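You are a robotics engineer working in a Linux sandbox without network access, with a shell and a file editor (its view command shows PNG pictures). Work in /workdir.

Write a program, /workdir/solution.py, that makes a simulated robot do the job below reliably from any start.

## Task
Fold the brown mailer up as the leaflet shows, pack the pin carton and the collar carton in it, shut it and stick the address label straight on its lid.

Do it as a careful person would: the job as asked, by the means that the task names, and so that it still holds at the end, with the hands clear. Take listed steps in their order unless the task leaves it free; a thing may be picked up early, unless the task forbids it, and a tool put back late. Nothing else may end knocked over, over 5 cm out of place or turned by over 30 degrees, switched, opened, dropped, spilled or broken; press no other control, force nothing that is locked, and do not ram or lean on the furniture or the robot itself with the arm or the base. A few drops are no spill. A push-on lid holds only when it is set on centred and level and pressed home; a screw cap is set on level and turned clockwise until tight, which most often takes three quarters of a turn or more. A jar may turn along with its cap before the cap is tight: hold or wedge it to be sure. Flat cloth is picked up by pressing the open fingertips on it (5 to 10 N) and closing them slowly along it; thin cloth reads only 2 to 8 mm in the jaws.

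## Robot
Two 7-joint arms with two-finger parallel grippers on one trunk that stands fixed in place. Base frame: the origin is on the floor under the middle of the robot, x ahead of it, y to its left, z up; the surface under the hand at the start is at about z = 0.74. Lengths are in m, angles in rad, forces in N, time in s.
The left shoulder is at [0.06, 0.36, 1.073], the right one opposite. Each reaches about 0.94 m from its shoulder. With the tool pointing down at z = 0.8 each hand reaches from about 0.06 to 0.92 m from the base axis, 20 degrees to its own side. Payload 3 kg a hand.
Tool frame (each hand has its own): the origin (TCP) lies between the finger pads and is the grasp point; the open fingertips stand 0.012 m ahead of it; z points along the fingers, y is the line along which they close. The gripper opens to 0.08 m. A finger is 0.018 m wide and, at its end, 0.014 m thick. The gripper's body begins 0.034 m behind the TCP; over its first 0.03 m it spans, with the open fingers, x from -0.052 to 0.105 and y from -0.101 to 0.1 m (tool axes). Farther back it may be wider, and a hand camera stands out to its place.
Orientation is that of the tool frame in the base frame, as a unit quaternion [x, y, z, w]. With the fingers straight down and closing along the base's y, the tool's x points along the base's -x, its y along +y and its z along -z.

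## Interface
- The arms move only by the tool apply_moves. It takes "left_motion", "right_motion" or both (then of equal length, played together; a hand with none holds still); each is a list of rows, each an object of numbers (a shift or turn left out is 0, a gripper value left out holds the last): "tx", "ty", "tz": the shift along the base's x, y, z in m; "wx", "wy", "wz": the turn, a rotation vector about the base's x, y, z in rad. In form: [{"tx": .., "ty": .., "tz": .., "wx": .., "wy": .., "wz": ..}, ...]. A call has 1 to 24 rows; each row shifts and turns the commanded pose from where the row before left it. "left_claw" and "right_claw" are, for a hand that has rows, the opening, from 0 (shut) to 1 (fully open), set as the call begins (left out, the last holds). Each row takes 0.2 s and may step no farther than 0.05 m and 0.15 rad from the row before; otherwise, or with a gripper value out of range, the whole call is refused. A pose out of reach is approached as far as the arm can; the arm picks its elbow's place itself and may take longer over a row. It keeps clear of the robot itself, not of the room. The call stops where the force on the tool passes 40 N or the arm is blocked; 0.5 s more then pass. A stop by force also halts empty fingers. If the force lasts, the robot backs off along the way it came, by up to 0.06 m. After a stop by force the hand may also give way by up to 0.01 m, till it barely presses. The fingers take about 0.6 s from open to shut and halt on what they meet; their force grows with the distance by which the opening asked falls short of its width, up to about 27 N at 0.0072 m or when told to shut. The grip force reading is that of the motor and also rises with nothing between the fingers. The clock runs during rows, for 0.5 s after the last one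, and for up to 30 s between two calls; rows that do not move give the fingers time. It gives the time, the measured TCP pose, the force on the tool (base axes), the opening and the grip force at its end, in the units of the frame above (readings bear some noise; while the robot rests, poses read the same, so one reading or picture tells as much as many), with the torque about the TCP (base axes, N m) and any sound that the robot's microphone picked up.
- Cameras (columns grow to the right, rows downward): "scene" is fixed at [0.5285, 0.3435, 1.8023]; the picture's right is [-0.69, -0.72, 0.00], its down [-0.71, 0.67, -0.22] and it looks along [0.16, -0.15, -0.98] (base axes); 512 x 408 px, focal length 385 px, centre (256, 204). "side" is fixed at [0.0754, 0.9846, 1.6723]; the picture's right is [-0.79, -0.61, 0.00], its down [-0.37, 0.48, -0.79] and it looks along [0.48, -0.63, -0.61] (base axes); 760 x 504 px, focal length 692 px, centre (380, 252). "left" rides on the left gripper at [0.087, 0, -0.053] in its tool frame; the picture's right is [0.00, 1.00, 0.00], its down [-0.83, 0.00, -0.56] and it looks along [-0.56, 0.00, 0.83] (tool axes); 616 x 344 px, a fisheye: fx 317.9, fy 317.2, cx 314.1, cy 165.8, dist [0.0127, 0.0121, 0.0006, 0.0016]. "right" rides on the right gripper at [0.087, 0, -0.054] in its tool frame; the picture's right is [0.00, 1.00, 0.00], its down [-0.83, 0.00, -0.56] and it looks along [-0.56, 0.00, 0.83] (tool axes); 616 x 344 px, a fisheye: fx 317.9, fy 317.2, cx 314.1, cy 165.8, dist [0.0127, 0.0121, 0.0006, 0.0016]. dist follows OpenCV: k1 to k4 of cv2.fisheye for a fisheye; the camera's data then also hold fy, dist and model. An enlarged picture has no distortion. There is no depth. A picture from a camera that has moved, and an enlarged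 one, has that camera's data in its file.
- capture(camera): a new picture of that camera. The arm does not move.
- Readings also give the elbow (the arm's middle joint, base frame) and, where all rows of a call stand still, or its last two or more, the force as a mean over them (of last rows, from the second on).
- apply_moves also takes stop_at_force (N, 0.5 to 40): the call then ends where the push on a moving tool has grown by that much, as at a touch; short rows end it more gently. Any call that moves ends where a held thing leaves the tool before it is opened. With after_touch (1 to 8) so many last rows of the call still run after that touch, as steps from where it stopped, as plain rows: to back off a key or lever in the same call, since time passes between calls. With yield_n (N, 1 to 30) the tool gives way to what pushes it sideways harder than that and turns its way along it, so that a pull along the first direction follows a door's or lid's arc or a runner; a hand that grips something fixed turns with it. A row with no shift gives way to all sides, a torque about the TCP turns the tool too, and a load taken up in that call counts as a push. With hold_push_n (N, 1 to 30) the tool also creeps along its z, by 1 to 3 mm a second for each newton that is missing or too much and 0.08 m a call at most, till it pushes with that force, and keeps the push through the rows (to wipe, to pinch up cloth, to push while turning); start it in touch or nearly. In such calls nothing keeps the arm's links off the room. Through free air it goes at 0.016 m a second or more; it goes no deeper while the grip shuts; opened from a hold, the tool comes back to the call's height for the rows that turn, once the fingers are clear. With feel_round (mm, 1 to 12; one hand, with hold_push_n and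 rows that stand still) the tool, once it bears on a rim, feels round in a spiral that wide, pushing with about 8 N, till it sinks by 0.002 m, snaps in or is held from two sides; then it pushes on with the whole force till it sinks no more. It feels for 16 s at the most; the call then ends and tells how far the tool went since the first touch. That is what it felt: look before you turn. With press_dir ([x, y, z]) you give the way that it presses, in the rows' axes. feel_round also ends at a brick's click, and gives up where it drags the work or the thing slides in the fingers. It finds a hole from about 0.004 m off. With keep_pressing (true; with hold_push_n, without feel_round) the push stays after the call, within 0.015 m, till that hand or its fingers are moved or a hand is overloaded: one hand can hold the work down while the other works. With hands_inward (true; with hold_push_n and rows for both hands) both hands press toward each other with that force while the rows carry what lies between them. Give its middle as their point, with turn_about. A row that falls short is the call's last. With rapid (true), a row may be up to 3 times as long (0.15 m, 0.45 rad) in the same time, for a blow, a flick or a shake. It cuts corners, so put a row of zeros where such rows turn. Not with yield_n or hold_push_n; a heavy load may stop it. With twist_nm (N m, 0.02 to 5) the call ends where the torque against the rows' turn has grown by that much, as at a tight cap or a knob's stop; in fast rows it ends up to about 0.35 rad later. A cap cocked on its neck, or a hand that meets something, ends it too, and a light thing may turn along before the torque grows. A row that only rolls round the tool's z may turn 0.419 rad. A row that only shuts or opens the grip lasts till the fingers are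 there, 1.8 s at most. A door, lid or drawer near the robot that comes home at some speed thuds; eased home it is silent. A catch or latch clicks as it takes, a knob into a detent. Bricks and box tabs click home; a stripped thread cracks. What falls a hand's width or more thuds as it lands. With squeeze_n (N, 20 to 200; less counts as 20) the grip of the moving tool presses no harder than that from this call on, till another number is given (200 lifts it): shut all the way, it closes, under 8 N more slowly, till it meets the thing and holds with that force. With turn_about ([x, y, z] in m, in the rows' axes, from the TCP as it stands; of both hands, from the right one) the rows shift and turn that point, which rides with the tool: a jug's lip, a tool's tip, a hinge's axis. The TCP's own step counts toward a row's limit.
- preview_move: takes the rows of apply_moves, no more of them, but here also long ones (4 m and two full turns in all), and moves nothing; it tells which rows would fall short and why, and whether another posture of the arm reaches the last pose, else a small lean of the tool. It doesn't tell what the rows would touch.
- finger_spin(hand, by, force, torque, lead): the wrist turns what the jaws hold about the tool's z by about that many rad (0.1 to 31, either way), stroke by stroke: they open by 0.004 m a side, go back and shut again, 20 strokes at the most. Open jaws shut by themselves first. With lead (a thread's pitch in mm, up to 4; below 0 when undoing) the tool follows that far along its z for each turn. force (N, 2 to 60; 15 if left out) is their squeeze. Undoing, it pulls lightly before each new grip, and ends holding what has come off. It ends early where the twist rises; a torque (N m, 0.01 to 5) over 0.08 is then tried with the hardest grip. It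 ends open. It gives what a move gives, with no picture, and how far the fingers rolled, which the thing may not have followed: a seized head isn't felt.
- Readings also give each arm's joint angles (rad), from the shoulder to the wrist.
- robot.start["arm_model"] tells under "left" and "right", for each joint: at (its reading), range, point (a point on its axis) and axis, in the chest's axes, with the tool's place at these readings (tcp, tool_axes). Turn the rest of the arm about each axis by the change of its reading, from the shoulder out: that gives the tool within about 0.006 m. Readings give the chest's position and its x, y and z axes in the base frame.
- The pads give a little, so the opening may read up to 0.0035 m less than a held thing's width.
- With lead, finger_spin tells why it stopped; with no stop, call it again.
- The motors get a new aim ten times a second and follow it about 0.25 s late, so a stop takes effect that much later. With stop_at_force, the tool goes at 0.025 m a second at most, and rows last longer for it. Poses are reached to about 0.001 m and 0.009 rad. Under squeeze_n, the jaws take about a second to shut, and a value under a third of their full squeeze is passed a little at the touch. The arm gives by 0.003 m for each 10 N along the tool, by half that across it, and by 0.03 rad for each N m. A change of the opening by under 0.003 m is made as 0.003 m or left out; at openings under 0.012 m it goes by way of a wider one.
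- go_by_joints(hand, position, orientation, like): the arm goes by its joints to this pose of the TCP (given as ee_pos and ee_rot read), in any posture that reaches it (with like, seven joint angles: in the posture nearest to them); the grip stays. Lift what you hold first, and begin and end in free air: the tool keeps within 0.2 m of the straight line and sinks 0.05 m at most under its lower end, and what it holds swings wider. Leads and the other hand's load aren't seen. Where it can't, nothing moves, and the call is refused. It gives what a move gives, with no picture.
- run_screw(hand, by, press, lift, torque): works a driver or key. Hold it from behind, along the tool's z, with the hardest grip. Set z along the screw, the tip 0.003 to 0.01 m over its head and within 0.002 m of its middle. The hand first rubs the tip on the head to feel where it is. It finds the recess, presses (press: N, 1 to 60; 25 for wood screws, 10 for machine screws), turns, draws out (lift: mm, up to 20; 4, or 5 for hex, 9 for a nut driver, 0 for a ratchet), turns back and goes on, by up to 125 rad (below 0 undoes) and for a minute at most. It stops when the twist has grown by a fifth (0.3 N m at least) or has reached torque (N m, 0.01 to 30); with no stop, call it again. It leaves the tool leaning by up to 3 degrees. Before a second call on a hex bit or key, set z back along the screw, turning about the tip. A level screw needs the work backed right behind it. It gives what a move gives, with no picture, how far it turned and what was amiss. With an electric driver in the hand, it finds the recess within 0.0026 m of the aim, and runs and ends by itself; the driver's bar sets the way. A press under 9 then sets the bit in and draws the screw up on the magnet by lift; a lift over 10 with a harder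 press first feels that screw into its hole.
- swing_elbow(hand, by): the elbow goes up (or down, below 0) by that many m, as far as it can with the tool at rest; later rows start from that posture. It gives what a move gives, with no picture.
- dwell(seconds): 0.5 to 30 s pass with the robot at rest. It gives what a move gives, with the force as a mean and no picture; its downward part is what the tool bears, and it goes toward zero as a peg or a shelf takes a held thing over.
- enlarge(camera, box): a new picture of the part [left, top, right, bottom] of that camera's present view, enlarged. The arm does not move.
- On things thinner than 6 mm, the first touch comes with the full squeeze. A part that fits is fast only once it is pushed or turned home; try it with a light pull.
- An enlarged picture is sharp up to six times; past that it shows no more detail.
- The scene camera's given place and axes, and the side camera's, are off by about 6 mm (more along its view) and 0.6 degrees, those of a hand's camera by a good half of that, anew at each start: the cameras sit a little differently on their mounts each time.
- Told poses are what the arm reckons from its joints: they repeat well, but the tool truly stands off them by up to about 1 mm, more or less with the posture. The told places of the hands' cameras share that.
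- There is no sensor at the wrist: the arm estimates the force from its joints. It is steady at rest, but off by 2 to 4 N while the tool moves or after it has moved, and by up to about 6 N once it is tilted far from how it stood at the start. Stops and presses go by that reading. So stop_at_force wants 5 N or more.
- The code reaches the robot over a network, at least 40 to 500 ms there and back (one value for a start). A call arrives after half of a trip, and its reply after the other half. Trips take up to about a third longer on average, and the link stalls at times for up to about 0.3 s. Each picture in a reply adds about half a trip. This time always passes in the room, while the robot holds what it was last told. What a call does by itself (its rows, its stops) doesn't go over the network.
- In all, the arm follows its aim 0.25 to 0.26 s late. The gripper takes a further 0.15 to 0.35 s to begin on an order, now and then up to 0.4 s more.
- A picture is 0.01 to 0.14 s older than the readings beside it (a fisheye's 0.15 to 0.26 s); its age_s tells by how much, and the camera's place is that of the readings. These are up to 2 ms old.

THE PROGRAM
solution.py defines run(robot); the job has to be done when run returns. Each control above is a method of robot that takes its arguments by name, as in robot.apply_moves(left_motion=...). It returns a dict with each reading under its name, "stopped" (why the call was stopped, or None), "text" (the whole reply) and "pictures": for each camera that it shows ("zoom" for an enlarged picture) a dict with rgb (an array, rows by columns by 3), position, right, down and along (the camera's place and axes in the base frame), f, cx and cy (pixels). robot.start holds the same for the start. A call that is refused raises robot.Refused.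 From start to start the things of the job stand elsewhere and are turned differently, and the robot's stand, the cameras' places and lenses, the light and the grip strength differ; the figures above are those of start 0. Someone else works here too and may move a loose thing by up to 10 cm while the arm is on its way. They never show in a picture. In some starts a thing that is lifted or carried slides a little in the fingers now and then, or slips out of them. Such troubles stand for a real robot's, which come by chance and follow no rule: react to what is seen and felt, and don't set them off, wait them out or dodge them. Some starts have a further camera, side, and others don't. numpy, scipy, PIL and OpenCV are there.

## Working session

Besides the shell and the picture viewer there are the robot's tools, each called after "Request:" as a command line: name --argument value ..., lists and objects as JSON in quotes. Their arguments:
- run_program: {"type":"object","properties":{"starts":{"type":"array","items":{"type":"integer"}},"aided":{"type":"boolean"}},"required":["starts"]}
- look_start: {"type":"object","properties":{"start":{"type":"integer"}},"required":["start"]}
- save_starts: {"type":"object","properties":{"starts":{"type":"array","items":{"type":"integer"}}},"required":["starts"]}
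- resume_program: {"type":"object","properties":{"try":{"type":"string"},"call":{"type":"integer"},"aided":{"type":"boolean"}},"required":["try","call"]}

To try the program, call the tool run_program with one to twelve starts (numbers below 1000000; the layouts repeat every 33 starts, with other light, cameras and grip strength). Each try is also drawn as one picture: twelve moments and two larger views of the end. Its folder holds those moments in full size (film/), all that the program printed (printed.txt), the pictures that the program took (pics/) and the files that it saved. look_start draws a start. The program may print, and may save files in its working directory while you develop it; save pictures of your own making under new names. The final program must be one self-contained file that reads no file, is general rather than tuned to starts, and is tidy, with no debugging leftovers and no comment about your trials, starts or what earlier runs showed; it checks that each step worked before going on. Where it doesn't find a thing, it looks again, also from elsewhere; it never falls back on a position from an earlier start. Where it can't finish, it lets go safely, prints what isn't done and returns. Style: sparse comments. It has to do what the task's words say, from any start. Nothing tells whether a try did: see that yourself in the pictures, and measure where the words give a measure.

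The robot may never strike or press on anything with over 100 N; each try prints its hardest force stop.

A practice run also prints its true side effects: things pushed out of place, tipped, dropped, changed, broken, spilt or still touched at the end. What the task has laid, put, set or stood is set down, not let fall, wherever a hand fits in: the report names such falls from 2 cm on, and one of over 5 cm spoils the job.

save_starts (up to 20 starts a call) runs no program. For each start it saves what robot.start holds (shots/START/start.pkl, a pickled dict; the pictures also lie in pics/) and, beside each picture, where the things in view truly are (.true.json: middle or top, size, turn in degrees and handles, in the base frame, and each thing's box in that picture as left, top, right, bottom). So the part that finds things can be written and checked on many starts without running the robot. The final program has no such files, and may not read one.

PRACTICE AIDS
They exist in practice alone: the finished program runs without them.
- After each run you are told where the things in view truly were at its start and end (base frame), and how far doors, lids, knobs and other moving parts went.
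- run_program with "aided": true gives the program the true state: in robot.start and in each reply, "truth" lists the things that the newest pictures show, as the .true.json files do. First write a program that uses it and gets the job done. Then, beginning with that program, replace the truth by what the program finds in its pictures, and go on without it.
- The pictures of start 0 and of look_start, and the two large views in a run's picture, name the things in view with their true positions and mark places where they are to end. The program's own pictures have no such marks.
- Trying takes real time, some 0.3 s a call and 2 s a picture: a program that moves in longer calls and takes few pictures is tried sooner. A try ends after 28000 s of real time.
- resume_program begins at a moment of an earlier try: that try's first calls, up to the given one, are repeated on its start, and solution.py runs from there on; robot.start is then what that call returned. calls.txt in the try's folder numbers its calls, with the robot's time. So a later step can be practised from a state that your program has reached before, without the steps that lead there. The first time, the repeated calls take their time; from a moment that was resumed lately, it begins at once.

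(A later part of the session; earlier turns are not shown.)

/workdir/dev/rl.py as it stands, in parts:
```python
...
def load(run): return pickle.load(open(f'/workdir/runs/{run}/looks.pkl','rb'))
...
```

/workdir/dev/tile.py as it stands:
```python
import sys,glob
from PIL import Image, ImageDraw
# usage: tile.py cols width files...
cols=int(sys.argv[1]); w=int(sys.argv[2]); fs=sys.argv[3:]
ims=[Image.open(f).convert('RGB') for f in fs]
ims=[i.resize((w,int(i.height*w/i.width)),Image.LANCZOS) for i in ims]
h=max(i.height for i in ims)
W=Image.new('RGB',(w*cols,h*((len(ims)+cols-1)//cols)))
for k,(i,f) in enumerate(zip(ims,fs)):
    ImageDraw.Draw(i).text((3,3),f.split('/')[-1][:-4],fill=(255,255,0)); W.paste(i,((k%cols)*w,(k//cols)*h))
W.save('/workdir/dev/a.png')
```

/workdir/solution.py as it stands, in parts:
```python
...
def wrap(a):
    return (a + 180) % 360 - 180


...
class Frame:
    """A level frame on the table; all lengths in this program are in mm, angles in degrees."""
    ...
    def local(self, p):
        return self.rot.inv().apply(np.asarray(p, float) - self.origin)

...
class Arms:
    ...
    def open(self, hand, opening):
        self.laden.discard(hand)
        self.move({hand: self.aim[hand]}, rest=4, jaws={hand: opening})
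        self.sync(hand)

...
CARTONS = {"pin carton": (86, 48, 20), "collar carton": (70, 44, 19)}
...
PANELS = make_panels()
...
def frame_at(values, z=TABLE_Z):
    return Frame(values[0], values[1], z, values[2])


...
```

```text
truly, at the end (base frame, m): brown mailer middle [0.63, 0.054, 0.742], turned -3.0 degrees; pin carton middle [0.664, 0.566, 0.75], turned 180.0 degrees; brown mailer inside top [0.631, 0.058, 0.743], turned -3.0 degrees; collar carton middle [0.528, 0.566, 0.749], turned 179.0 degrees; address label middle [0.671, -0.374, 0.815], turned -100.0 degrees; brown mailer tuck flap middle [0.642, 0.295, 0.742], turned to 0.7 degrees (shut 90.0, open 0.0); brown mailer left front ear middle [0.522, -0.004, 0.771], turned to -25.9 degrees (shut 90.0, open 0.0); brown mailer left lid wing middle [0.538, 0.222, 0.742], turned to 0.0 degrees (shut 90.0, open 0.0); brown mailer front wall middle [0.628, 0.001, 0.773], turned to 88.6 degrees (shut 90.0, open 0.0); brown mailer lid middle [0.638, 0.218, 0.742], turned to 0.3 degrees (shut 90.0, open 0.0); label feeder middle [0.715, -0.382, 0.777], turned -100.0 degrees; brown mailer left back ear middle [0.527, 0.14, 0.742], turned to 1.2 degrees (shut 90.0, open 0.0); brown mailer right front ear middle [0.733, -0.013, 0.771], turned to -25.9 degrees (shut 90.0, open 0.0); brown mailer back wall middle [0.634, 0.137, 0.742], turned to -0.0 degrees (shut 90.0, open 0.0); brown mailer left outer wall middle [0.51, 0.059, 0.742], turned to -0.1 degrees (shut 90.0, open 0.0); brown mailer right lid wing middle [0.738, 0.213, 0.742], turned to 0.0 degrees (shut 90.0, open 0.0)
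truly, parts that move: brown mailer left inner wall turns from 90 (shut) to 0 (open) degrees: -0 at the start, -0 to 0.9 on the way, 0.9 at the end; brown mailer left wall top turns from 90 (shut) to 0 (open) degrees: -0 at the start, -0.4 to 0.6 on the way, -0.1 at the end; brown mailer right back ear turns from 90 (shut) to 0 (open) degrees: 0 at the start, 0 to 0 on the way, 0 at the end; brown mailer left front ear turns from 90 (shut) to 0 (open) degrees: -0 at the start, -55.8 to 0.1 on the way, -25.9 at the end; brown mailer right lid wing turns from 90 (shut) to 0 (open) degrees: 0 at the start, 0 to 0 on the way, 0 at the end; brown mailer right inner wall turns from 90 (shut) to 0 (open) degrees: -0 at the start, -0 to -0 on the way, -0 at the end; brown mailer right wall top turns from 90 (shut) to 0 (open) degrees: -0 at the start, -0 to 0.3 on the way, 0.1 at the end; brown mailer left outer wall turns from 90 (shut) to 0 (open) degrees: -0 at the start, -0.2 to 0.1 on the way, -0.1 at the end

start 10: the program ran to its end; ended at 1623 s after 666 calls; force stops 0; side effects: none; picture: runs/060_start10/film.png
truly, at the start (base frame, m): brown mailer middle [0.641, 0.169, 0.741], turned 151.0 degrees; pin carton middle [0.637, 0.461, 0.75], turned 51.0 degrees; brown mailer inside top [0.639, 0.165, 0.743], turned 151.0 degrees; collar carton middle [0.741, 0.361, 0.749], turned 44.0 degrees; address label middle [0.606, -0.232, 0.815], turned -91.0 degrees; brown mailer tuck flap middle [0.523, -0.042, 0.741], turned to -0.0 degrees (shut 90.0, open 0.0); brown mailer lid middle [0.561, 0.025, 0.741], turned to -0.0 degrees (shut 90.0, open 0.0); brown mailer right lid wing middle [0.474, 0.074, 0.741], turned to 0.0 degrees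 (shut 90.0, open 0.0); brown mailer right front ear middle [0.588, 0.292, 0.741], turned to -0.0 degrees (shut 90.0, open 0.0); brown mailer right inner wall middle [0.477, 0.261, 0.741], turned to -0.0 degrees (shut 90.0, open 0.0); brown mailer left lid wing middle [0.648, -0.024, 0.741], turned to 0.0 degrees (shut 90.0, open 0.0); brown mailer right wall top middle [0.506, 0.245, 0.741], turned to -0.0 degrees (shut 90.0, open 0.0); brown mailer right outer wall middle [0.537, 0.227, 0.741], turned to -0.0 degrees (shut 90.0, open 0.0); brown mailer back wall middle [0.601, 0.096, 0.741], turned to -0.0 degrees (shut 90.0, open 0.0); brown mailer right back ear middle [0.508, 0.15, 0.741], turned to 0.0 degrees (shut 90.0, open 0.0); brown mailer left back ear middle [0.695, 0.045, 0.741], turned to 0.0 degrees (shut 90.0, open 0.0)
truly, at the end (base frame, m): brown mailer middle [0.55, 0.155, 0.741], turned -90.0 degrees; pin carton middle [0.549, 0.182, 0.753], turned 179.0 degrees; brown mailer inside top [0.554, 0.155, 0.743], turned -90.0 degrees; collar carton middle [0.546, 0.127, 0.752], turned 179.0 degrees; address label middle [0.552, 0.139, 0.804], turned -90.0 degrees
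truly, parts that move: brown mailer tuck flap turns from 90 (shut) to 0 (open) degrees: -0 at the start, -0 to 114.9 on the way, 88.1 at the end; brown mailer lid turns from 90 (shut) to 0 (open) degrees: -0 at the start, -3.8 to 91.5 on the way, 91.5 at the end; brown mailer right lid wing turns from 90 (shut) to 0 (open) degrees: 0 at the start, 0 to 158.1 on the way, 92.8 at the end; brown mailer right front ear turns from 90 (shut) to 0 (open) degrees: -0 at the start, -27.9 to 149.3 on the way, 89.4 at the end; brown mailer right inner wall turns from 90 (shut) to 0 (open) degrees: -0 at the start, -0 to 110.4 on the way, 88.6 at the end; brown mailer left lid wing turns from 90 (shut) to 0 (open) degrees: 0 at the start, 0 to 159.5 on the way, 93.8 at the end; brown mailer right wall top turns from 90 (shut) to 0 (open) degrees: -0 at the start, -0.5 to 96.6 on the way, 90.7 at the end; brown mailer right outer wall turns from 90 (shut) to 0 (open) degrees: -0 at the start, -0.1 to 90.4 on the way, 89.6 at the end

start 11: the program ran to its end; ended at 1379 s after 632 calls; force stops 0; side effects: none; picture: runs/060_start11/film.png
truly, at the start (base frame, m): brown mailer middle [0.62, 0.12, 0.741], turned -124.0 degrees; pin carton middle [0.6, 0.49, 0.75], turned 36.0 degrees; brown mailer inside top [0.623, 0.118, 0.743], turned -124.0 degrees; collar carton middle [0.768, 0.419, 0.749], turned 150.0 degrees; address label middle [0.78, -0.236, 0.815], turned -63.0 degrees; brown mailer left front ear middle [0.612, 0.255, 0.741], turned to -0.0 degrees (shut 90.0, open 0.0); brown mailer front wall middle [0.551, 0.166, 0.741], turned to 0.0 degrees (shut 90.0, open 0.0); brown mailer right inner wall middle [0.515, -0.037, 0.741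], turned to -0.0 degrees (shut 90.0, open 0.0); brown mailer right wall top middle [0.533, -0.009, 0.741], turned to -0.0 degrees (shut 90.0, open 0.0); brown mailer left outer wall middle [0.686, 0.22, 0.741], turned to -0.0 degrees (shut 90.0, open 0.0); brown mailer right front ear middle [0.492, 0.076, 0.741], turned to -0.0 degrees (shut 90.0, open 0.0); brown mailer left wall top middle [0.706, 0.249, 0.741], turned to -0.0 degrees (shut 90.0, open 0.0); brown mailer right outer wall middle [0.553, 0.02, 0.741], turned to -0.0 degrees (shut 90.0, open 0.0); brown mailer left inner wall middle [0.725, 0.277, 0.741], turned to -0.0 degrees (shut 90.0, open 0.0); brown mailer right back ear middle [0.627, -0.015, 0.741], turned to 0.0 degrees (shut 90.0, open 0.0); brown mailer left back ear middle [0.747, 0.164, 0.741], turned to 0.0 degrees (shut 90.0, open 0.0)
truly, at the end (base frame, m): brown mailer middle [0.547, 0.02, 0.741], turned -91.0 degrees; pin carton middle [0.546, 0.05, 0.753], turned -1.0 degrees; brown mailer inside top [0.551, 0.02, 0.743], turned -91.0 degrees; collar carton middle [0.548, -0.008, 0.752], turned 179.0 degrees; address label middle [0.546, 0.002, 0.804], turned -91.0 degrees
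truly, parts that move: brown mailer left front ear turns from 90 (shut) to 0 (open) degrees: -0 at the start, -27.9 to 154.4 on the way, 89.4 at the end; brown mailer front wall turns from 90 (shut) to 0 (open) degrees: 0 at the start, 0 to 147.2 on the way, 89.2 at the end; brown mailer right inner wall turns from 90 (shut) to 0 (open) degrees: -0 at the start, -0 to 110.7 on the way, 87.3 at the end; brown mailer right wall top turns from 90 (shut) to 0 (open) degrees: -0 at the start, -0.1 to 98.2 on the way, 92 at the end; brown mailer left outer wall turns from 90 (shut) to 0 (open) degrees: -0 at the start, -2.2 to 90.4 on the way, 89.6 at the end; brown mailer right front ear turns from 90 (shut) to 0 (open) degrees: -0 at the start, -27.9 to 147.9 on the way, 89.4 at the end; brown mailer left wall top turns from 90 (shut) to 0 (open) degrees: -0 at the start, -0.9 to 98.2 on the way, 89.1 at the end; brown mailer right outer wall turns from 90 (shut) to 0 (open) degrees: -0 at the start, -0.1 to 90.4 on the way, 89.6 at the end

start 14: the program ran to its end; ended at 1589 s after 824 calls; force stops 1, the hardest at 42 N; side effects: none; picture: runs/060_start14/film.png
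truly, at the start (base frame, m): brown mailer middle [0.603, 0.239, 0.741], turned -73.0 degrees; pin carton middle [0.76, 0.581, 0.75], turned 121.0 degrees; brown mailer inside top [0.607, 0.24, 0.743], turned -73.0 degrees; collar carton middle [0.644, 0.453, 0.749], turned -80.0 degrees; address label middle [0.634, -0.19, 0.815], turned -95.0 degrees; brown mailer left front ear middle [0.494, 0.318, 0.741], turned to -0.0 degrees (shut 90.0, open 0.0); brown mailer left inner wall middle [0.549, 0.419, 0.741], turned to -0.0 degrees (shut 90.0, open 0.0); brown mailer left wall top middle [0.559, 0.387, 0.741], turned to -0.0 degrees (shut 90.0, open 0.0); brown mailer right front ear middle [0.556, 0.112, 0.741], turned to -0.0 degrees (shut 90.0, open 0.0); brown mailer left outer wall middle [0.569, 0.354, 0.741], turned to -0.0 degrees (shut 90.0, open 0.0); brown mailer right wall top middle [0.648, 0.09, 0.741], turned to -0.0 degrees (shut 90.0, open 0.0); brown mailer right inner wall middle [0.658, 0.058, 0.741], turned to -0.0 degrees (shut 90.0, open 0.0); brown mailer right outer wall middle [0.638, 0.124, 0.741], turned to -0.0 degrees (shut 90.0, open 0.0); brown mailer front wall middle [0.524, 0.215, 0.741], turned to 0.0 degrees (shut 90.0, open 0.0); brown mailer left back ear middle [0.651, 0.365, 0.741], turned to 0.0 degrees (shut 90.0, open 0.0); label feeder middle [0.678, -0.194, 0.777], turned -95.0 degrees
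truly, at the end (base frame, m): brown mailer middle [0.582, 0.211, 0.741], turned -89.0 degrees; pin carton middle [0.581, 0.242, 0.753], turned 180.0 degrees; brown mailer inside top [0.586, 0.211, 0.743], turned -89.0 degrees; collar carton middle [0.584, 0.184, 0.752], turned 2.0 degrees; address label middle [0.594, 0.193, 0.833], turned -89.0 degrees; brown mailer left lid wing middle [0.576, 0.287, 0.814], turned to 92.4 degrees (shut 90.0, open 0.0); brown mailer left wall top middle [0.58, 0.296, 0.805], turned to 90.3 degrees (shut 90.0, open 0.0)
truly, parts that move: brown mailer left front ear turns from 90 (shut) to 0 (open) degrees: -0 at the start, -35.1 to 151.2 on the way, 89.5 at the end; brown mailer left inner wall turns from 90 (shut) to 0 (open) degrees: -0 at the start, -0.5 to 109.7 on the way, 89.1 at the end; brown mailer left wall top turns from 90 (shut) to 0 (open) degrees: -0 at the start, -0.6 to 98.3 on the way, 90.3 at the end; brown mailer right front ear turns from 90 (shut) to 0 (open) degrees: -0 at the start, -35.1 to 150.2 on the way, 89.5 at the end; brown mailer left outer wall turns from 90 (shut) to 0 (open) degrees: -0 at the start, -1.7 to 90.4 on the way, 89.6 at the end; brown mailer right wall top turns from 90 (shut) to 0 (open) degrees: -0 at the start, -0.9 to 93.8 on the way, 88.9 at the end; brown mailer right inner wall turns from 90 (shut) to 0 (open) degrees: -0 at the start, -0 to 111.7 on the way, 90.4 at the end; brown mailer right outer wall turns from 90 (shut) to 0 (open) degrees: -0 at the start, -0.1 to 90.4 on the way, 89.6 at the end

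start 15: the program ran to its end; ended at 1305 s after 632 calls; force stops 2, the hardest at 40 N; side effects: none; picture: runs/060_start15/film.png
truly, at the start (base frame, m): brown mailer middle [0.483, 0.077, 0.741], turned -62.0 degrees; pin carton middle [0.494, 0.377, 0.75], turned 22.0 degrees; brown mailer inside top [0.486, 0.079, 0.743], turned -62.0 degrees; collar carton middle [0.623, 0.404, 0.749], turned 180.0 degrees; address label middle [0.633, -0.239, 0.815], turned -76.0 degrees; label feeder middle [0.677, -0.228, 0.777], turned -76.0 degrees; brown mailer right inner wall middle [0.57, -0.09, 0.741], turned to -0.0 degrees (shut 90.0, open 0.0); brown mailer right wall top middle [0.554, -0.06, 0.741], turned to -0.0 degrees (shut 90.0, open 0.0); brown mailer right outer wall middle [0.538, -0.029, 0.741], turned to -0.0 degrees (shut 90.0, open 0.0); brown mailer right back ear middle [0.605, 0.019, 0.741], turned to 0.0 degrees (shut 90.0, open 0.0); brown mailer right front ear middle [0.46, -0.056, 0.741], turned to -0.0 degrees (shut 90.0, open 0.0); brown mailer left inner wall middle [0.395, 0.244, 0.741], turned to -0.0 degrees (shut 90.0, open 0.0); brown mailer left back ear middle [0.505, 0.21, 0.741], turned to 0.0 degrees (shut 90.0, open 0.0); brown mailer left wall top middle [0.411, 0.214, 0.741], turned to -0.0 degrees (shut 90.0, open 0.0); brown mailer left lid wing middle [0.582, 0.242, 0.741], turned to 0.0 degrees (shut 90.0, open 0.0); brown mailer left outer wall middle [0.427, 0.183, 0.741], turned to -0.0 degrees (shut 90.0, open 0.0)
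truly, at the end (base frame, m): brown mailer middle [0.52, 0.147, 0.741], turned -92.0 degrees; pin carton middle [0.517, 0.173, 0.753], turned -4.0 degrees; brown mailer inside top [0.524, 0.146, 0.743], turned -92.0 degrees; collar carton middle [0.517, 0.119, 0.752], turned 177.0 degrees; address label middle [0.523, 0.128, 0.814], turned -92.0 degrees
truly, parts that move: brown mailer right inner wall turns from 90 (shut) to 0 (open) degrees: -0 at the start, -0 to 111.5 on the way, 89.5 at the end; brown mailer right wall top turns from 90 (shut) to 0 (open) degrees: -0 at the start, -0.4 to 96.7 on the way, 89.8 at the end; brown mailer right outer wall turns from 90 (shut) to 0 (open) degrees: -0 at the start, -0.1 to 90.4 on the way, 89.6 at the end; brown mailer right back ear turns from 90 (shut) to 0 (open) degrees: 0 at the start, -27.3 to 149.8 on the way, 89.5 at the end; brown mailer right front ear turns from 90 (shut) to 0 (open) degrees: -0 at the start, -36.5 to 151.8 on the way, 89.4 at the end; brown mailer left inner wall turns from 90 (shut) to 0 (open) degrees: -0 at the start, -0 to 111.1 on the way, 88.7 at the end; brown mailer left back ear turns from 90 (shut) to 0 (open) degrees: 0 at the start, -27.3 to 149.6 on the way, 89.5 at the end; brown mailer left wall top turns from 90 (shut) to 0 (open) degrees: -0 at the start, -0.5 to 98 on the way, 90.6 at the end

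start 18: the program ran to its end; ended at 1620 s after 781 calls; force stops 1, the hardest at 40 N; side effects: none; picture: runs/060_start18/film.png
truly, at the start (base frame, m): brown mailer middle [0.581, -0.004, 0.741], turned -91.0 degrees; pin carton middle [0.771, 0.396, 0.75], turned -111.0 degrees; brown mailer inside top [0.585, -0.004, 0.743], turned -91.0 degrees; collar carton middle [0.664, 0.344, 0.749], turned -103.0 degrees; address label middle [0.662, -0.328, 0.815], turned -76.0 degrees; brown mailer right inner wall middle [0.578, -0.193, 0.741], turned to -0.0 degrees (shut 90.0, open 0.0); brown mailer right wall top middle [0.579, -0.159, 0.741], turned to -0.0 degrees (shut 90.0, open 0.0); brown mailer right outer wall middle [0.579, -0.124, 0.741], turned to -0.0 degrees (shut 90.0, open 0.0); brown mailer right front ear middle [0.498, -0.11, 0.741], turned to -0.0 degrees (shut 90.0, open 0.0); brown mailer left inner wall middle [0.584, 0.185, 0.741], turned to -0.0 degrees (shut 90.0, open 0.0); brown mailer right back ear middle [0.661, -0.113, 0.741], turned to 0.0 degrees (shut 90.0, open 0.0); brown mailer left front ear middle [0.501, 0.105, 0.741], turned to -0.0 degrees (shut 90.0, open 0.0); brown mailer left wall top middle [0.584, 0.151, 0.741], turned to -0.0 degrees (shut 90.0, open 0.0); label feeder middle [0.705, -0.317, 0.777], turned -76.0 degrees; brown mailer left outer wall middle [0.583, 0.116, 0.741], turned to -0.0 degrees (shut 90.0, open 0.0); brown mailer front wall middle [0.499, -0.003, 0.741], turned to -0.0 degrees (shut 90.0, open 0.0)
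truly, at the end (base frame, m): brown mailer middle [0.559, 0.031, 0.741], turned -91.0 degrees; pin carton middle [0.561, 0.059, 0.753], turned -1.0 degrees; brown mailer inside top [0.563, 0.031, 0.743], turned -91.0 degrees; collar carton middle [0.562, 0.003, 0.752], turned -1.0 degrees; address label middle [0.56, 0.01, 0.804], turned -90.0 degrees
truly, parts that move: brown mailer right inner wall turns from 90 (shut) to 0 (open) degrees: -0 at the start, -0 to 111.7 on the way, 88.1 at the end; brown mailer right wall top turns from 90 (shut) to 0 (open) degrees: -0 at the start, -0.7 to 95.5 on the way, 91.2 at the end; brown mailer right outer wall turns from 90 (shut) to 0 (open) degrees: -0 at the start, -0.1 to 90.4 on the way, 89.6 at the end; brown mailer right front ear turns from 90 (shut) to 0 (open) degrees: -0 at the start, -27.9 to 151.4 on the way, 89.4 at the end; brown mailer left inner wall turns from 90 (shut) to 0 (open) degrees: -0 at the start, -0 to 111 on the way, 88.6 at the end; brown mailer right back ear turns from 90 (shut) to 0 (open) degrees: 0 at the start, -25.3 to 148.9 on the way, 89.5 at the end; brown mailer left front ear turns from 90 (shut) to 0 (open) degrees: -0 at the start, -27.9 to 151.8 on the way, 89.4 at the end; brown mailer left wall top turns from 90 (shut) to 0 (open) degrees: -0 at the start, -0.5 to 98.1 on the way, 90.8 at the end
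```

```bash
cd /workdir; cat > dev/lg.sh <<'E'
grep -v 'heard\|look t\|edge \|\] \(raise\|turn\|roll\|fold\|shut\) [a-z ]*$\|inside\|survey\|^\[[0-9]*\] bw=\|^\.$\|^ *$\|slide {\|in hand\|glance\|again\|end \(pin\|collar\|t=\)' runs/$1/printed.txt | cut -c1-${2:-170}
E
for s in 0 5 7 27 15 14 18; do echo == $s; bash dev/lg.sh 060_start$s; done
```

```text
== 0
Stopped: the hands find no hold on the blank. Not done: fold the mailer up, pack the cartons, shut the mailer, stick the label on.
[64] end address label [ 194. -182.   75.] yaw -45.0 tilt 0
[64] 
== 5
[408]   STOPPED ['seat_tab'] stopped in row 3 (left hand): the held thing left the tool; the commanded pose is now the measured one
[455] pack the pin carton: the pin carton slid in the fingers
[490] pack the pin carton: the pin carton slid in the fingers
[525] pack the pin carton: the pin carton slid in the fingers
[560] pack the pin carton: the pin carton slid in the fingers
Stopped: couldn't pack the pin carton. Not done: pack the cartons, shut the mailer, stick the label on.
[565] end address label [376.  96.  75.] yaw -34.0 tilt 0
== 7
Stopped: couldn't raise the back wall. Not done: fold the mailer up, pack the cartons, shut the mailer, stick the label on.
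[287] end address label [  63. -425.   75.] yaw -97.0 tilt 0
[287] fw=89 lfe=-26 rfe=-26
== 27
[337]   STOPPED ['seat_tab'] stopped in row 4 (right hand): the held thing left the tool; the commanded pose is now the measured one
[462]   STOPPED ['fetch_carton'] stopped in row 9 (left hand): the held thing left the tool; the commanded pose is now the measured one
[462] pack the collar carton: the left hand was stopped
[581]   STOPPED ['shut_lid'] stopped in row 9 (left hand): the force on the tool passed its limit at 42 N (the readings are from after the 
[581] shut the lid: the left hand was stopped
[596]   STOPPED ['shut_lid'] stopped in row 13 (left hand): the held thing left the tool; the commanded pose is now the measured one
[619] label [ 636.9 -386.1 -101.2] err [-0.1  0.9 -0.2] grip ('right', -15, 0)
[662]   STOPPED ['press_label'] stopped in row 7 (left hand): the force on the tool passed its limit at 41 N (the readings are from after the 
[673] label on lid [16.2  5.5 -1.7]
[676] end address label [18.  3. 74.] yaw -1.0 tilt 9
== 15
[48]   STOPPED ['fetch_carton'] stopped in row 12 (left hand): the held thing left the tool; the commanded pose is now the measured one
[48] set the pin carton aside: the left hand was stopped
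[59]   STOPPED ['fetch_carton'] stopped in row 7 (left hand): the held thing left the tool; the commanded pose is now the measured one
[59] set the pin carton aside: the left hand was stopped
[93]   STOPPED ['touch_down'] stopped in row 9 (left hand): the force on the tool passed its limit at 40 N (the readings are from after the 
[329]   STOPPED ['seat_tab'] stopped in row 4 (right hand): the held thing left the tool; the commanded pose is now the measured one
[391]   STOPPED ['seat_tab'] stopped in row 4 (left hand): the held thing left the tool; the commanded pose is now the measured one
[574] label [ 632.4 -238.8  -76.2] err [-0.6  0.2 -0.2] grip ('left', 0, 1)
[618]   STOPPED ['press_label'] stopped in row 8 (right hand): the force on the tool passed its limit at 40 N (the readings are from after the
[629] label on lid [15.8  6.2 -1.2]
[632] end address label [19.  4. 74.] yaw 0.0 tilt 9
== 14
[92]   REFUSED go_by_joints right [0.47, 0.18, 1.06] it found no way there; nothing moved
[96]   REFUSED go_by_joints right [0.47, 0.18, 1.06] it found no way there; nothing moved
[97]   REFUSED go_by_joints right [0.47, 0.18, 1.06] it found no way there; nothing moved
[99]   REFUSED go_by_joints right [0.47, 0.18, 1.06] it found no way there; nothing moved
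[100]   REFUSED go_by_joints right [0.47, 0.18, 1.06] it found no way there; nothing moved
[102]   REFUSED go_by_joints right [0.47, 0.18, 1.06] it found no way there; nothing moved
[103]   REFUSED go_by_joints right [0.47, 0.18, 1.06] it found no way there; nothing moved
[105]   REFUSED go_by_joints right [0.47, 0.18, 1.06] it found no way there; nothing moved
[106]   REFUSED go_by_joints right [0.47, 0.18, 1.06] it found no way there; nothing moved
[107]   REFUSED go_by_joints right [0.47, 0.18, 1.06] it found no way there; nothing moved
[108]   REFUSED go_by_joints right [0.47, 0.18, 1.06] it found no way there; nothing moved
[109]   REFUSED go_by_joints right [0.47, 0.18, 1.06] it found no way there; nothing moved
[111]   REFUSED go_by_joints right [0.47, 0.18, 1.06] it found no way there; nothing moved
[112]   REFUSED go_by_joints right [0.47, 0.18, 1.06] it found no way there; nothing moved
[112] slide: the right arm can't reach its work
[125]   REFUSED go_by_joints right [0.47, 0.18, 1.06] it found no way there; nothing moved
[129]   REFUSED go_by_joints right [0.47, 0.18, 1.06] it found no way there; nothing moved
[130]   REFUSED go_by_joints right [0.47, 0.18, 1.06] it found no way there; nothing moved
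[132]   REFUSED go_by_joints right [0.47, 0.18, 1.06] it found no way there; nothing moved
[133]   REFUSED go_by_joints right [0.47, 0.18, 1.06] it found no way there; nothing moved
[135]   REFUSED go_by_joints right [0.47, 0.18, 1.06] it found no way there; nothing moved
[136]   REFUSED go_by_joints right [0.47, 0.18, 1.06] it found no way there; nothing moved
[137]   REFUSED go_by_joints right [0.47, 0.17, 1.06] it found no way there; nothing moved
[138]   REFUSED go_by_joints right [0.47, 0.18, 1.06] it found no way there; nothing moved
[139]   REFUSED go_by_joints right [0.47, 0.18, 1.06] it found no way there; nothing moved
[141]   REFUSED go_by_joints right [0.47, 0.18, 1.06] it found no way there; nothing moved
[142]   REFUSED go_by_joints right [0.47, 0.18, 1.06] it found no way there; nothing moved
[143]   REFUSED go_by_joints right [0.47, 0.18, 1.06] it found no way there; nothing moved
[144]   REFUSED go_by_joints right [0.47, 0.17, 1.06] it found no way there; nothing moved
[145]   REFUSED go_by_joints right [0.47, 0.18, 1.06] it found no way there; nothing moved
[146]   REFUSED go_by_joints right [0.47, 0.18, 1.06] it found no way there; nothing moved
[146] slide: the right arm can't reach its work
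[723]   STOPPED ['shut_lid'] stopped in row 9 (left hand): the force on the tool passed its limit at 42 N (the readings are from after the 
[723] shut the lid: the left hand was stopped
[767] label [ 634.3 -189.4  -94.9] err [0.3 0.6 0.1] grip ('right', 0, 0)
[821] label on lid None
Stopped: the label doesn't lie straight on the lid. Not done: stick the label on.
[824] end address label [18. 12. 93.] yaw 0.0 tilt 35
== 18
[152]   STOPPED ['lift_edge'] stopped in row 9 (left hand): the force on the tool passed its limit at 40 N (the readings are from after the 
[152] raise the front wall: the right hand was stopped
[345]   > ['fold_ear'] left hand out of reach, approached as far as the arm can: row 13 (row 13: the arm would meet the other arm; short by 0.007 m and 0.0 rad)
[345] turn the ears in: the left hand was stopped
[375]   > ['fold_ear'] left hand out of reach, approached as far as the arm can: row 11 (row 11: the arm would meet the other arm; short by 0.005 m and 0.0 rad)
[375] turn the ears in: the left hand was stopped
[377]   > ['withdraw'] left hand out of reach, approached as far as the arm can: row 1 (row 1: the arm would meet the other arm; short by 0.012 m and 0.0 rad)
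[392]    unmoved [   0. 1492.]
[541]   STOPPED ['seat_tab'] stopped in row 4 (left hand): the held thing left the tool; the commanded pose is now the measured one
[724] label [ 661.9 -328.3  -76. ] err [-0.1 -0.3 -0. ] grip ('right', -30, 0)
[778] label on lid [18.5  0.9  0.2]
[781] end address label [21.  1. 64.] yaw 1.0 tilt 3
```

```bash
cd /workdir; for s in 27 15 14 18 10; do echo == $s; grep -v 'inside\|^\.$\|^ *$' runs/060_start$s/printed.txt | sed -n '/fold the tuck/,$p' | sed 's/l[bf]e=[-0-9]* //g; s/r[bf]e=[-0-9]* //g; s/[lr]ow=[0-9]* //g' | cut -c1-230; done
```

```text
== 27
[568] fold the tuck
[575]   look t=1194 at [558.   7. -91.] err [-0.6 -0.6 -0.4] misfit [0, 779] bw=89 fw=90 liw=87 llw=94 lwt=92 riw=88 rlw=92 rwt=91 tf=50
[581]   STOPPED ['shut_lid'] stopped in row 9 (left hand): the force on the tool passed its limit at 42 N (the readings are from after the 
[581] shut the lid: the left hand was stopped
[583] shut the lid
[590]   look t=1218 at [559.   8. -91.] err [-0.4 -0.5 -0.3] misfit [5843, 0] bw=91 fw=90 liw=87 llw=94 lwt=92 riw=88 rlw=92 rwt=91 tf=53
[596]   STOPPED ['shut_lid'] stopped in row 13 (left hand): the held thing left the tool; the commanded pose is now the measured one
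[606] shut the lid
[613]   look t=1260 at [557.   6. -92.] err [-1.3 -0.5 -0.6] misfit [0, 5452] bw=91 fw=89 liw=88 llw=94 lwt=92 lid=80 riw=89 rlw=92 rwt=91 tf=98
[619] label [ 636.9 -386.1 -101.2] err [-0.1  0.9 -0.2] grip ('right', -15, 0)
[623] label again [ 0.4 -2.  -0.2]
[631] glance [1.7 1.9 0. ] 0.0
[634] label in hand [-0.5  1.4  0.5 35.1] 415
[662]   STOPPED ['press_label'] stopped in row 7 (left hand): the force on the tool passed its limit at 41 N (the readings are from after the 
[670]   look t=1372 at [556.   6. -92.] err [-1.2 -0.6 -0.6] misfit [0] bw=91 fw=89 liw=89 llw=94 lwt=91 lid=80 riw=90 rlw=92 rwt=89 tf=98
[673] label on lid [16.2  5.5 -1.7]
[676] end address label [18.  3. 74.] yaw -1.0 tilt 9
[676] end pin carton [-26.  -5.  13.] yaw -90.0 tilt 0
[676] end collar carton [28. -5. 12.] yaw 89.0 tilt 0
[676] bw=91 fw=89 liw=89 llw=94 lwt=91 lid=80 riw=90 rlw=92 rwt=89 tf=98
[676] end t=1378
== 15
[539] fold the tuck
[546]   look t=1136 at [522. 146. -92.] err [-1.  -0.4 -0.4] misfit [0, 360] bw=90 fw=89 liw=87 llw=93 lwt=92 riw=88 rlw=92 rwt=91 tf=48
[561] shut the lid
[568]   look t=1179 at [520. 145. -92.] err [-1.2 -0.6 -0.3] misfit [0, 4143] bw=91 fw=89 liw=88 llw=93 lwt=92 lid=80 riw=89 rlw=92 rwt=91 tf=98
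[574] label [ 632.4 -238.8  -76.2] err [-0.6  0.2 -0.2] grip ('left', 0, 1)
[579] label again [ 0.7 -1.2  1.2]
[587] glance [ 1.2 -0.3 -0. ] 0.0
[590] label in hand [ 1.2 -0.8  0.4 32.8] 275
[618]   STOPPED ['press_label'] stopped in row 8 (right hand): the force on the tool passed its limit at 40 N (the readings are from after the
[626]   look t=1298 at [519. 146. -92.] err [-1.  -0.9 -0.4] misfit [0] bw=91 fw=89 liw=89 llw=93 lwt=91 lid=80 riw=90 rlw=92 rwt=90 tf=98
[629] label on lid [15.8  6.2 -1.2]
[632] end address label [19.  4. 74.] yaw 0.0 tilt 9
[632] end pin carton [-26.  -4.  13.] yaw 88.0 tilt 0
[632] end collar carton [28. -2. 12.] yaw -91.0 tilt 0
[632] bw=91 fw=89 liw=89 llw=93 lwt=91 lid=80 riw=90 rlw=92 rwt=90 tf=98
[632] end t=1305
== 14
[710] fold the tuck
[717]   look t=1395 at [586. 212. -89.] err [-0.2  0.4  0.2] misfit [0, 692] bw=89 fw=89 liw=86 llw=92 lwt=93 riw=88 rlw=90 rwt=91 tf=49
[723]   STOPPED ['shut_lid'] stopped in row 9 (left hand): the force on the tool passed its limit at 42 N (the readings are from after the 
[723] shut the lid: the left hand was stopped
[725] shut the lid
[732]   look t=1418 at [586. 212. -89.] err [-0.4  0.   0.2] misfit [4873, 26] bw=89 fw=89 liw=87 llw=92 lwt=93 lid=11 riw=88 rlw=90 rwt=91 tf=54
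[747] shut the lid
[754]   look t=1458 at [581. 211. -88.] err [-0.8  0.4 -0.2] misfit [3003, 7124] bw=91 fw=91 liw=88 llw=92 lwt=92 lid=53 riw=89 rlw=90 rwt=90 tf=54
[761]   look t=1467 at [581. 211. -88.] err [-0.9  0.5 -0.3] misfit [2232, 6650] bw=91 fw=91 liw=88 llw=92 lwt=92 lid=53 riw=89 rlw=90 rwt=90 tf=54
[767] label [ 634.3 -189.4  -94.9] err [0.3 0.6 0.1] grip ('right', 0, 0)
[771] label again [ 0.3  0.6 -0.8]
[779] glance [ 1.2  1.3 -0.3] 3049.169418005855
[782] label in hand [ 0.1 -0.8 -0.3 33.1] 400
[818]   look t=1581 at [572. 210. -88.] err [-10.5  -0.6   0.6] misfit [2274] bw=91 fw=91 liw=89 llw=92 lwt=90 lid=54 riw=90 rlw=90 rwt=89 tf=42
[821] label on lid None
Stopped: the label doesn't lie straight on the lid. Not done: stick the label on.
[824] end address label [18. 12. 93.] yaw 0.0 tilt 35
[824] end pin carton [-31.  -0.  13.] yaw -91.0 tilt 0
[824] end collar carton [27.  2. 12.] yaw 91.0 tilt 0
[824] bw=91 fw=91 liw=89 llw=92 lwt=90 lid=54 riw=90 rlw=90 rwt=89 tf=42
[824] end t=1589
== 18
[689] fold the tuck
[696]   look t=1451 at [563.  29. -90.] err [-1.1 -0.8 -0.4] misfit [0, 942] bw=89 fw=89 liw=88 llw=93 lwt=91 riw=88 rlw=91 rwt=92 tf=50
[711] shut the lid
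[718]   look t=1493 at [559.  28. -91.] err [ 0.1 -2.6  0.3] misfit [0, 4826] bw=91 fw=89 liw=88 llw=92 lwt=91 lid=92 riw=88 rlw=91 rwt=91 tf=88
[724] label [ 661.9 -328.3  -76. ] err [-0.1 -0.3 -0. ] grip ('right', -30, 0)
[728] label again [-0.3 -0.5 -0.2]
[736] glance [ 0.5  2.  -0.1] 0.0
[739] label in hand [ 1.   1.9 -1.3 37.7] 385
[775]   look t=1613 at [560.  28. -91.] err [ 0.5 -2.9  0.4] misfit [0] bw=91 fw=89 liw=89 llw=92 lwt=91 lid=92 riw=88 rlw=91 rwt=91 tf=88
[778] label on lid [18.5  0.9  0.2]
[781] end address label [21.  1. 64.] yaw 1.0 tilt 3
[781] end pin carton [-28.   2.  13.] yaw 90.0 tilt 0
[781] end collar carton [28.  3. 12.] yaw 90.0 tilt 0
[781] bw=91 fw=89 liw=89 llw=92 lwt=91 lid=92 riw=88 rlw=91 rwt=91 tf=88
[781] end t=1620
== 10
[573] fold the tuck
[580]   look t=1425 at [553. 154. -90.] err [-0.7 -1.  -0.1] misfit [0, 1626] bw=89 fw=90 liw=87 llw=94 lwt=93 riw=88 rlw=93 rwt=91 tf=50
[595] shut the lid
[602]   look t=1474 at [549. 154. -91.] err [-1.2 -0.9 -0.6] misfit [0, 4376] bw=91 fw=89 liw=87 llw=94 lwt=92 lid=92 riw=89 rlw=93 rwt=91 tf=88
[608] label [ 603.9 -231.4  -91.2] err [-2.1  0.6 -0.2] grip ('left', 0, 0)
[613] label again [ 2.1 -0.  -1.4]
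[621] glance [ 1.2 -0.2  0. ] 0.0
[624] label in hand [ 1.6  1.2 -0.3 32.7] 435
[660]   look t=1611 at [549. 154. -90.] err [-0.9 -0.7 -0.4] misfit [0] bw=91 fw=89 liw=87 llw=94 lwt=92 lid=92 riw=89 rlw=93 rwt=91 tf=88
[663] label on lid [16.8  2.5 -0.1]
[666] end address label [16.  2. 64.] yaw 0.0 tilt 3
[666] end pin carton [-27.  -1.  13.] yaw -91.0 tilt 0
[666] end collar carton [28. -4. 12.] yaw -91.0 tilt 0
[666] bw=91 fw=89 liw=87 llw=94 lwt=92 lid=92 riw=89 rlw=93 rwt=91 tf=88
[666] end t=1622
```

```bash
cd /workdir; cat > dev/cart.py <<'E'
import sys,pickle,glob,re; sys.path.insert(0,'/workdir')
from solution import *
for d in sorted(glob.glob('/workdir/runs/'+sys.argv[1]+'_start*')):
    try: L=pickle.load(open(d+'/looks.pkl','rb'))
    except Exception: continue
    txt=open(d+'/printed.txt').read()
    out=[]; last=None
    for l in L:
        T=l['truth']; m=T['brown mailer']; M=Frame(m['centre'][0]*1e3,m['centre'][1]*1e3,740,m['yaw'])
        r=[]
        for n in CARTONS:
            c=M.local(np.array(T[n]['centre'])*1e3)
            if abs(c[0])<100 and abs(c[1])<60: r.append('%s(%.0f,%.0f,%.0f)'%(n[0],c[0],c[1],wrap(2*(T[n]['yaw']-M.yaw-90))/2))
        r=''.join(r)
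        if r and r!=last: out.append(f"{l['n']}:{r}")
        last=r
    print(d.split('/')[-1], re.findall(r'\[(\d+)\] in hand (\[.*?\] \d+)',txt), '\n    ', ' '.join(out[:2]+['..']+out[-1:]))
E
python3 dev/cart.py '0[56][90]'
```

```text
050_start1 [] 
     ..
050_start17 [] 
     ..
050_start22 [] 
     ..
050_start30 [('473', '[ 0.1  0.1 -0.1] 140'), ('503', '[ 0.7 -0.2 -4.1] 105')] 
     488:p(-25,0,0) 518:p(-28,1,0)c(28,2,0) .. 615:p(-28,1,0)c(27,3,0)
050_start8 [] 
     ..
050_start9 [('452', '[-1.9  1.9 -1.8] 55'), ('482', '[-0.5  0.1  0.6] 85')] 
     467:p(-24,-1,0) 497:p(-27,-0,-1)c(29,1,0) .. 593:p(-28,-1,-2)c(29,0,-1)
059_start1 [] 
     ..
059_start12 [('450', '[-4.6  6.2 -2.7] 70'), ('487', '[-3.3  2.9  0. ] 80')] 
     465:p(-24,-4,-1) 502:p(-26,-4,-1)c(28,-3,0) .. 656:p(-27,-1,-1)c(28,1,0)
059_start16 [('440', '[-0.9  0.8 -0. ] 130'), ('470', '[-0.4  0.1 -1.2] 95')] 
     455:p(-24,-2,0) 485:p(-26,-1,-1)c(28,-0,0) .. 638:p(-25,-2,-1)c(28,-0,0)
059_start2 [('452', '[-1.8  3.6 -1.1] 80'), ('482', '[-0.3 -0.5 -1.5] 85')] 
     467:p(-25,-1,0) 497:p(-27,-1,0)c(27,0,0) .. 650:p(-27,-1,0)c(27,0,0)
059_start27 [] 
     ..
059_start28 [('411', '[-3.2  3.7 -1.7] 70'), ('441', '[-1.8  1.8 -0.7] 80')] 
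     426:p(-25,-3,-1) 456:p(-27,-3,-2)c(27,-3,-1) .. 609:p(-26,-2,-1)c(27,-2,-1)
059_start3 [] 
     ..
059_start32 [('432', '[-1.5  1.4 -4.9] 80'), ('484', '[-0.1  0.1 -0.1] 110')] 
     447:p(-24,-2,0) 499:p(-28,-2,0)c(28,-0,0) .. 674:p(-27,-0,0)c(29,1,0)
059_start4 [] 
     ..
059_start6 [('445', '[-1.6  0.6  0.8] 105'), ('482', '[ 1.1  0.  -0.6] 100')] 
     460:p(-24,-1,0) 497:p(-26,-0,0)c(28,2,0) .. 651:p(-26,-1,0)c(28,2,0)
060_start0 [] 
     ..
060_start1 [('455', '[-1.8  0.3 -3.6] 90'), ('492', '[ 1.  -1.3 -0.2] 110')] 
     470:p(-25,-2,0) 507:p(-27,-2,-1)c(27,1,0) .. 660:p(-27,-1,-1)c(28,3,0)
060_start10 [('461', '[-0.9  2.   7.1] 55'), ('491', '[-3.1  3.4 -1.7] 85')] 
     476:p(-23,-2,0) 506:p(-27,-1,-1)c(28,-4,0) .. 660:p(-27,-1,-1)c(28,-4,-1)
060_start11 [('427', '[0.  0.  1.1] 115'), ('457', '[ 2.8 -1.6  3.2] 85')] 
     442:p(-22,-3,0) 472:p(-29,-2,0)c(28,1,0) .. 626:p(-30,-2,0)c(28,1,0)
060_start14 [('598', '[-1.1 -0.1  0.9] 60'), ('628', '[ 1.3 -2.   0.6] 100')] 
     613:p(-26,-1,0) 643:p(-30,1,-2)c(27,1,0) .. 818:p(-31,-0,-1)c(27,2,1)
060_start15 [('427', '[-3.4  5.4 -1.4] 105'), ('457', '[-1.6  2.8 -2.1] 80')] 
     442:p(-23,-5,-1) 472:p(-26,-4,-2)c(28,-2,-1) .. 626:p(-26,-4,-2)c(28,-2,-1)
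060_start18 [('577', '[ 0.3 -1.9 -0.1] 70'), ('607', '[ 2.5 -2.7  6.4] 75')] 
     592:p(-24,-0,-1) 622:p(-27,1,0)c(29,1,0) .. 775:p(-28,2,0)c(28,3,0)
060_start27 [('434', '[-4.3  6.  -2. ] 60'), ('486', '[-3.2  3.4 -2. ] 75')] 
     449:p(-24,-4,0) 501:p(-25,-4,0)c(28,-4,-1) .. 613:p(-26,-5,0)c(28,-5,-1)
060_start3 [('439', '[-0.2  0.3  1.4] 55'), ('469', '[ 1.3 -2.3  4.2] 90')] 
     454:p(-24,2,0) 484:p(-26,2,-1)c(28,3,0) .. 638:p(-27,3,0)c(28,4,0)
060_start4 [('448', '[-1.   1.9 -5.2] 85'), ('478', '[ 0.8 -0.3 -1.5] 95')] 
     463:p(-26,-2,0) 493:p(-28,-1,-1)c(26,2,0) .. 589:p(-28,-1,-1)c(26,3,0)
060_start5 [('451', '[ 15.3 -10.4  14.4] 45'), ('486', '[13.4 -0.1 30.2] 30'), ('521', '[ 15.5 -12.9  10.4] 35'), ('556', '[ 14.5 -11.5  12. ] 35')] 
     ..
060_start7 [] 
     ..
```

```bash
cd /workdir; cat > dev/inh.py <<'E'
import sys,glob,json,re
def pic_of(run,n):
    """picture file taken by the n-th call"""
    calls=[l.split() for l in open(f'/workdir/runs/{run}/calls.txt') if l[0].isdigit()]
    k=sum(c[-1] in('capture','enlarge') for c in calls if int(c[0])<=n)
    fs=sorted(f for f in glob.glob(f'/workdir/runs/{run}/pics/*.png') if not f.split('/')[-1].startswith('000'))
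    return fs[k-1]
if __name__=='__main__':
    for a in sys.argv[1:]:
        r,n=a.split(':'); print(pic_of(r,int(n)),end=' ')
E
python3 dev/tile.py 3 616 $(python3 dev/inh.py 060_start5:451 060_start5:486 060_start27:434 060_start15:427 060_start11:427 060_start3:439)
```

```text
(no output)
```

View /workdir/dev/a.png

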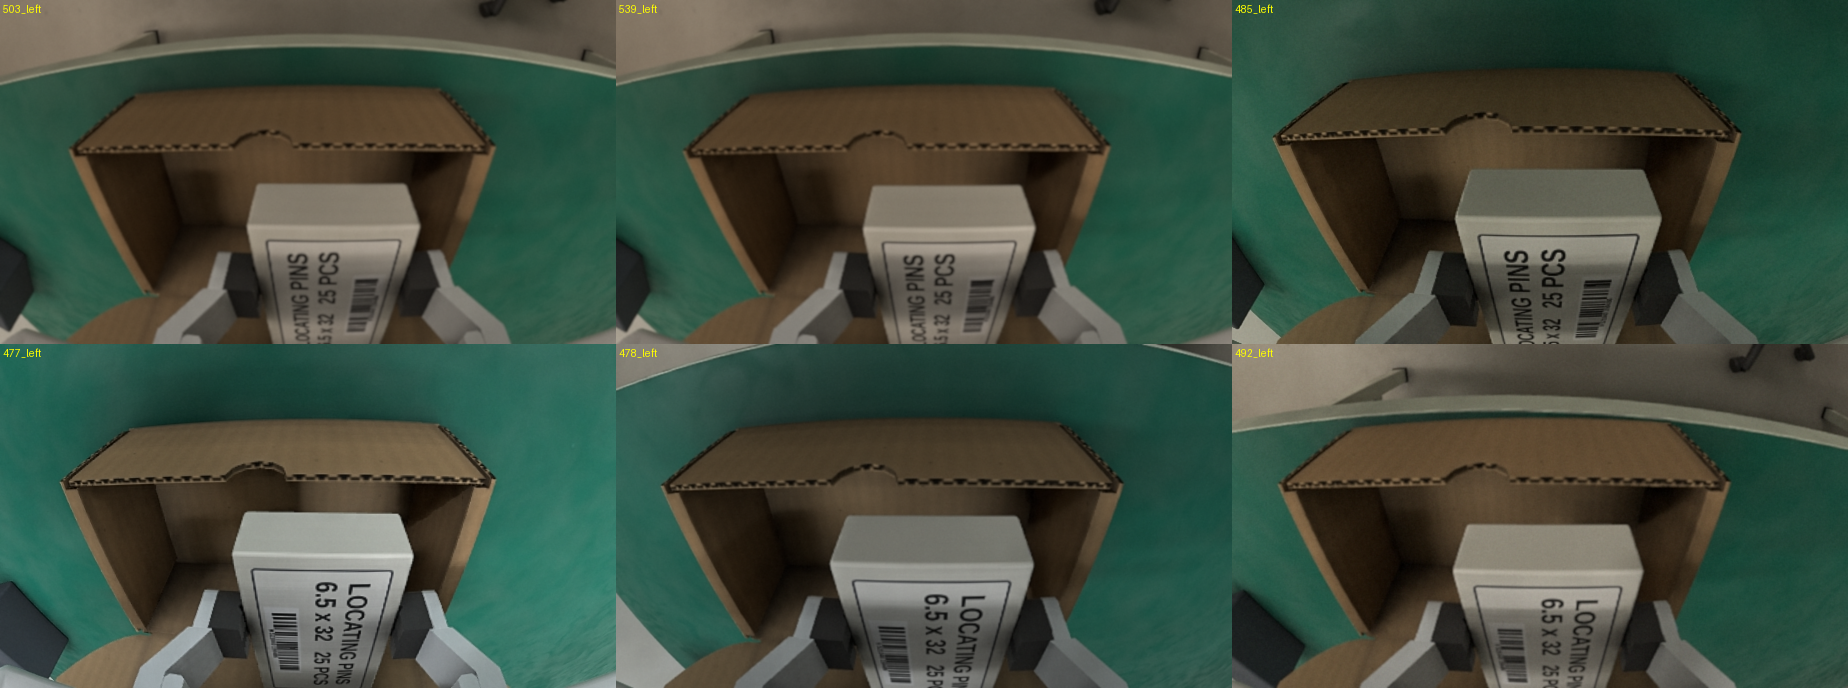

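```bash
cd /workdir; sed -n 574,584p runs/060_start27/calls.txt; sed -n 716,726p runs/060_start14/calls.txt; python3 - <<'E'
import sys,pickle,glob; sys.path.insert(0,'/workdir')
from solution import *
for d in sorted(glob.glob('runs/060_start*')+glob.glob('runs/059_start*')):
    L=pickle.load(open(d+'/looks.pkl','rb')); out=[]
    for l in L:
        if 'lid' in l['states'][0]:
            P=l['result'][1]; names=list(PANELS); M=frame_at(l['result'][0])
            lid=M.local(P[names.index('lid')]); T=l['truth']
            out.append(f"{l['n']}: h={lid[:,2].max():.1f} true lid={T['lid']['now']:.0f} bw={T['back wall']['now']:.0f}")
    print(d,out)
E
```

```text
574 1193.9 s capture
575 1194.0 s capture
576 1200.6 s go_by_joints
577 1202.2 s apply_moves
578 1202.3 s enlarge
579 1202.4 s capture
580 1205.4 s apply_moves
581 1207.7 s apply_moves
582 1210.5 s apply_moves
583 1212.2 s apply_moves
584 1213.2 s apply_moves
716 1450.2 s dwell
717 1452.4 s apply_moves
718 1454.2 s apply_moves
719 1456.1 s go_by_joints
720 1456.9 s go_by_joints
721 1458.0 s dwell
722 1458.1 s enlarge
723 1458.3 s capture
724 1458.4 s capture
725 1462.2 s capture
726 1464.9 s go_by_joints
runs/059_start1 []
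runs/059_start12 ['598: h=66.1 true lid=58 bw=90', '656: h=75.3 true lid=92 bw=91']
runs/059_start16 ['581: h=76.3 true lid=92 bw=91', '638: h=75.9 true lid=92 bw=91']
runs/059_start2 ['593: h=66.1 true lid=92 bw=91', '650: h=66.1 true lid=92 bw=91']
runs/059_start27 []
runs/059_start28 ['552: h=66.1 true lid=92 bw=91', '609: h=66.1 true lid=92 bw=91']
runs/059_start3 []
runs/059_start32 ['588: h=164.3 true lid=2 bw=91', '610: h=75.5 true lid=92 bw=91', '674: h=75.9 true lid=92 bw=91']
runs/059_start4 []
runs/059_start6 ['593: h=75.7 true lid=92 bw=91', '651: h=75.4 true lid=92 bw=91']
runs/060_start0 []
runs/060_start1 ['603: h=66.1 true lid=92 bw=91', '660: h=66.1 true lid=92 bw=91']
runs/060_start10 ['602: h=66.1 true lid=92 bw=91', '660: h=66.1 true lid=92 bw=91']
runs/060_start11 ['569: h=66.1 true lid=92 bw=91', '626: h=66.1 true lid=92 bw=91']
runs/060_start14 ['732: h=163.7 true lid=11 bw=89', '754: h=67.9 true lid=53 bw=91', '761: h=66.1 true lid=53 bw=91', '818: h=96.8 true lid=54 bw=91']
runs/060_start15 ['568: h=82.4 true lid=80 bw=91', '626: h=82.3 true lid=80 bw=91']
runs/060_start18 ['718: h=75.9 true lid=92 bw=91', '775: h=75.5 true lid=92 bw=91']
runs/060_start27 ['590: h=164.3 true lid=1 bw=91', '613: h=81.1 true lid=80 bw=91', '670: h=81.4 true lid=80 bw=91']
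runs/060_start3 ['581: h=75.6 true lid=92 bw=91', '638: h=75.4 true lid=92 bw=91']
runs/060_start4 ['589: h=78.4 true lid=92 bw=91', '646: h=78.4 true lid=92 bw=91']
runs/060_start5 []
runs/060_start7 []
```

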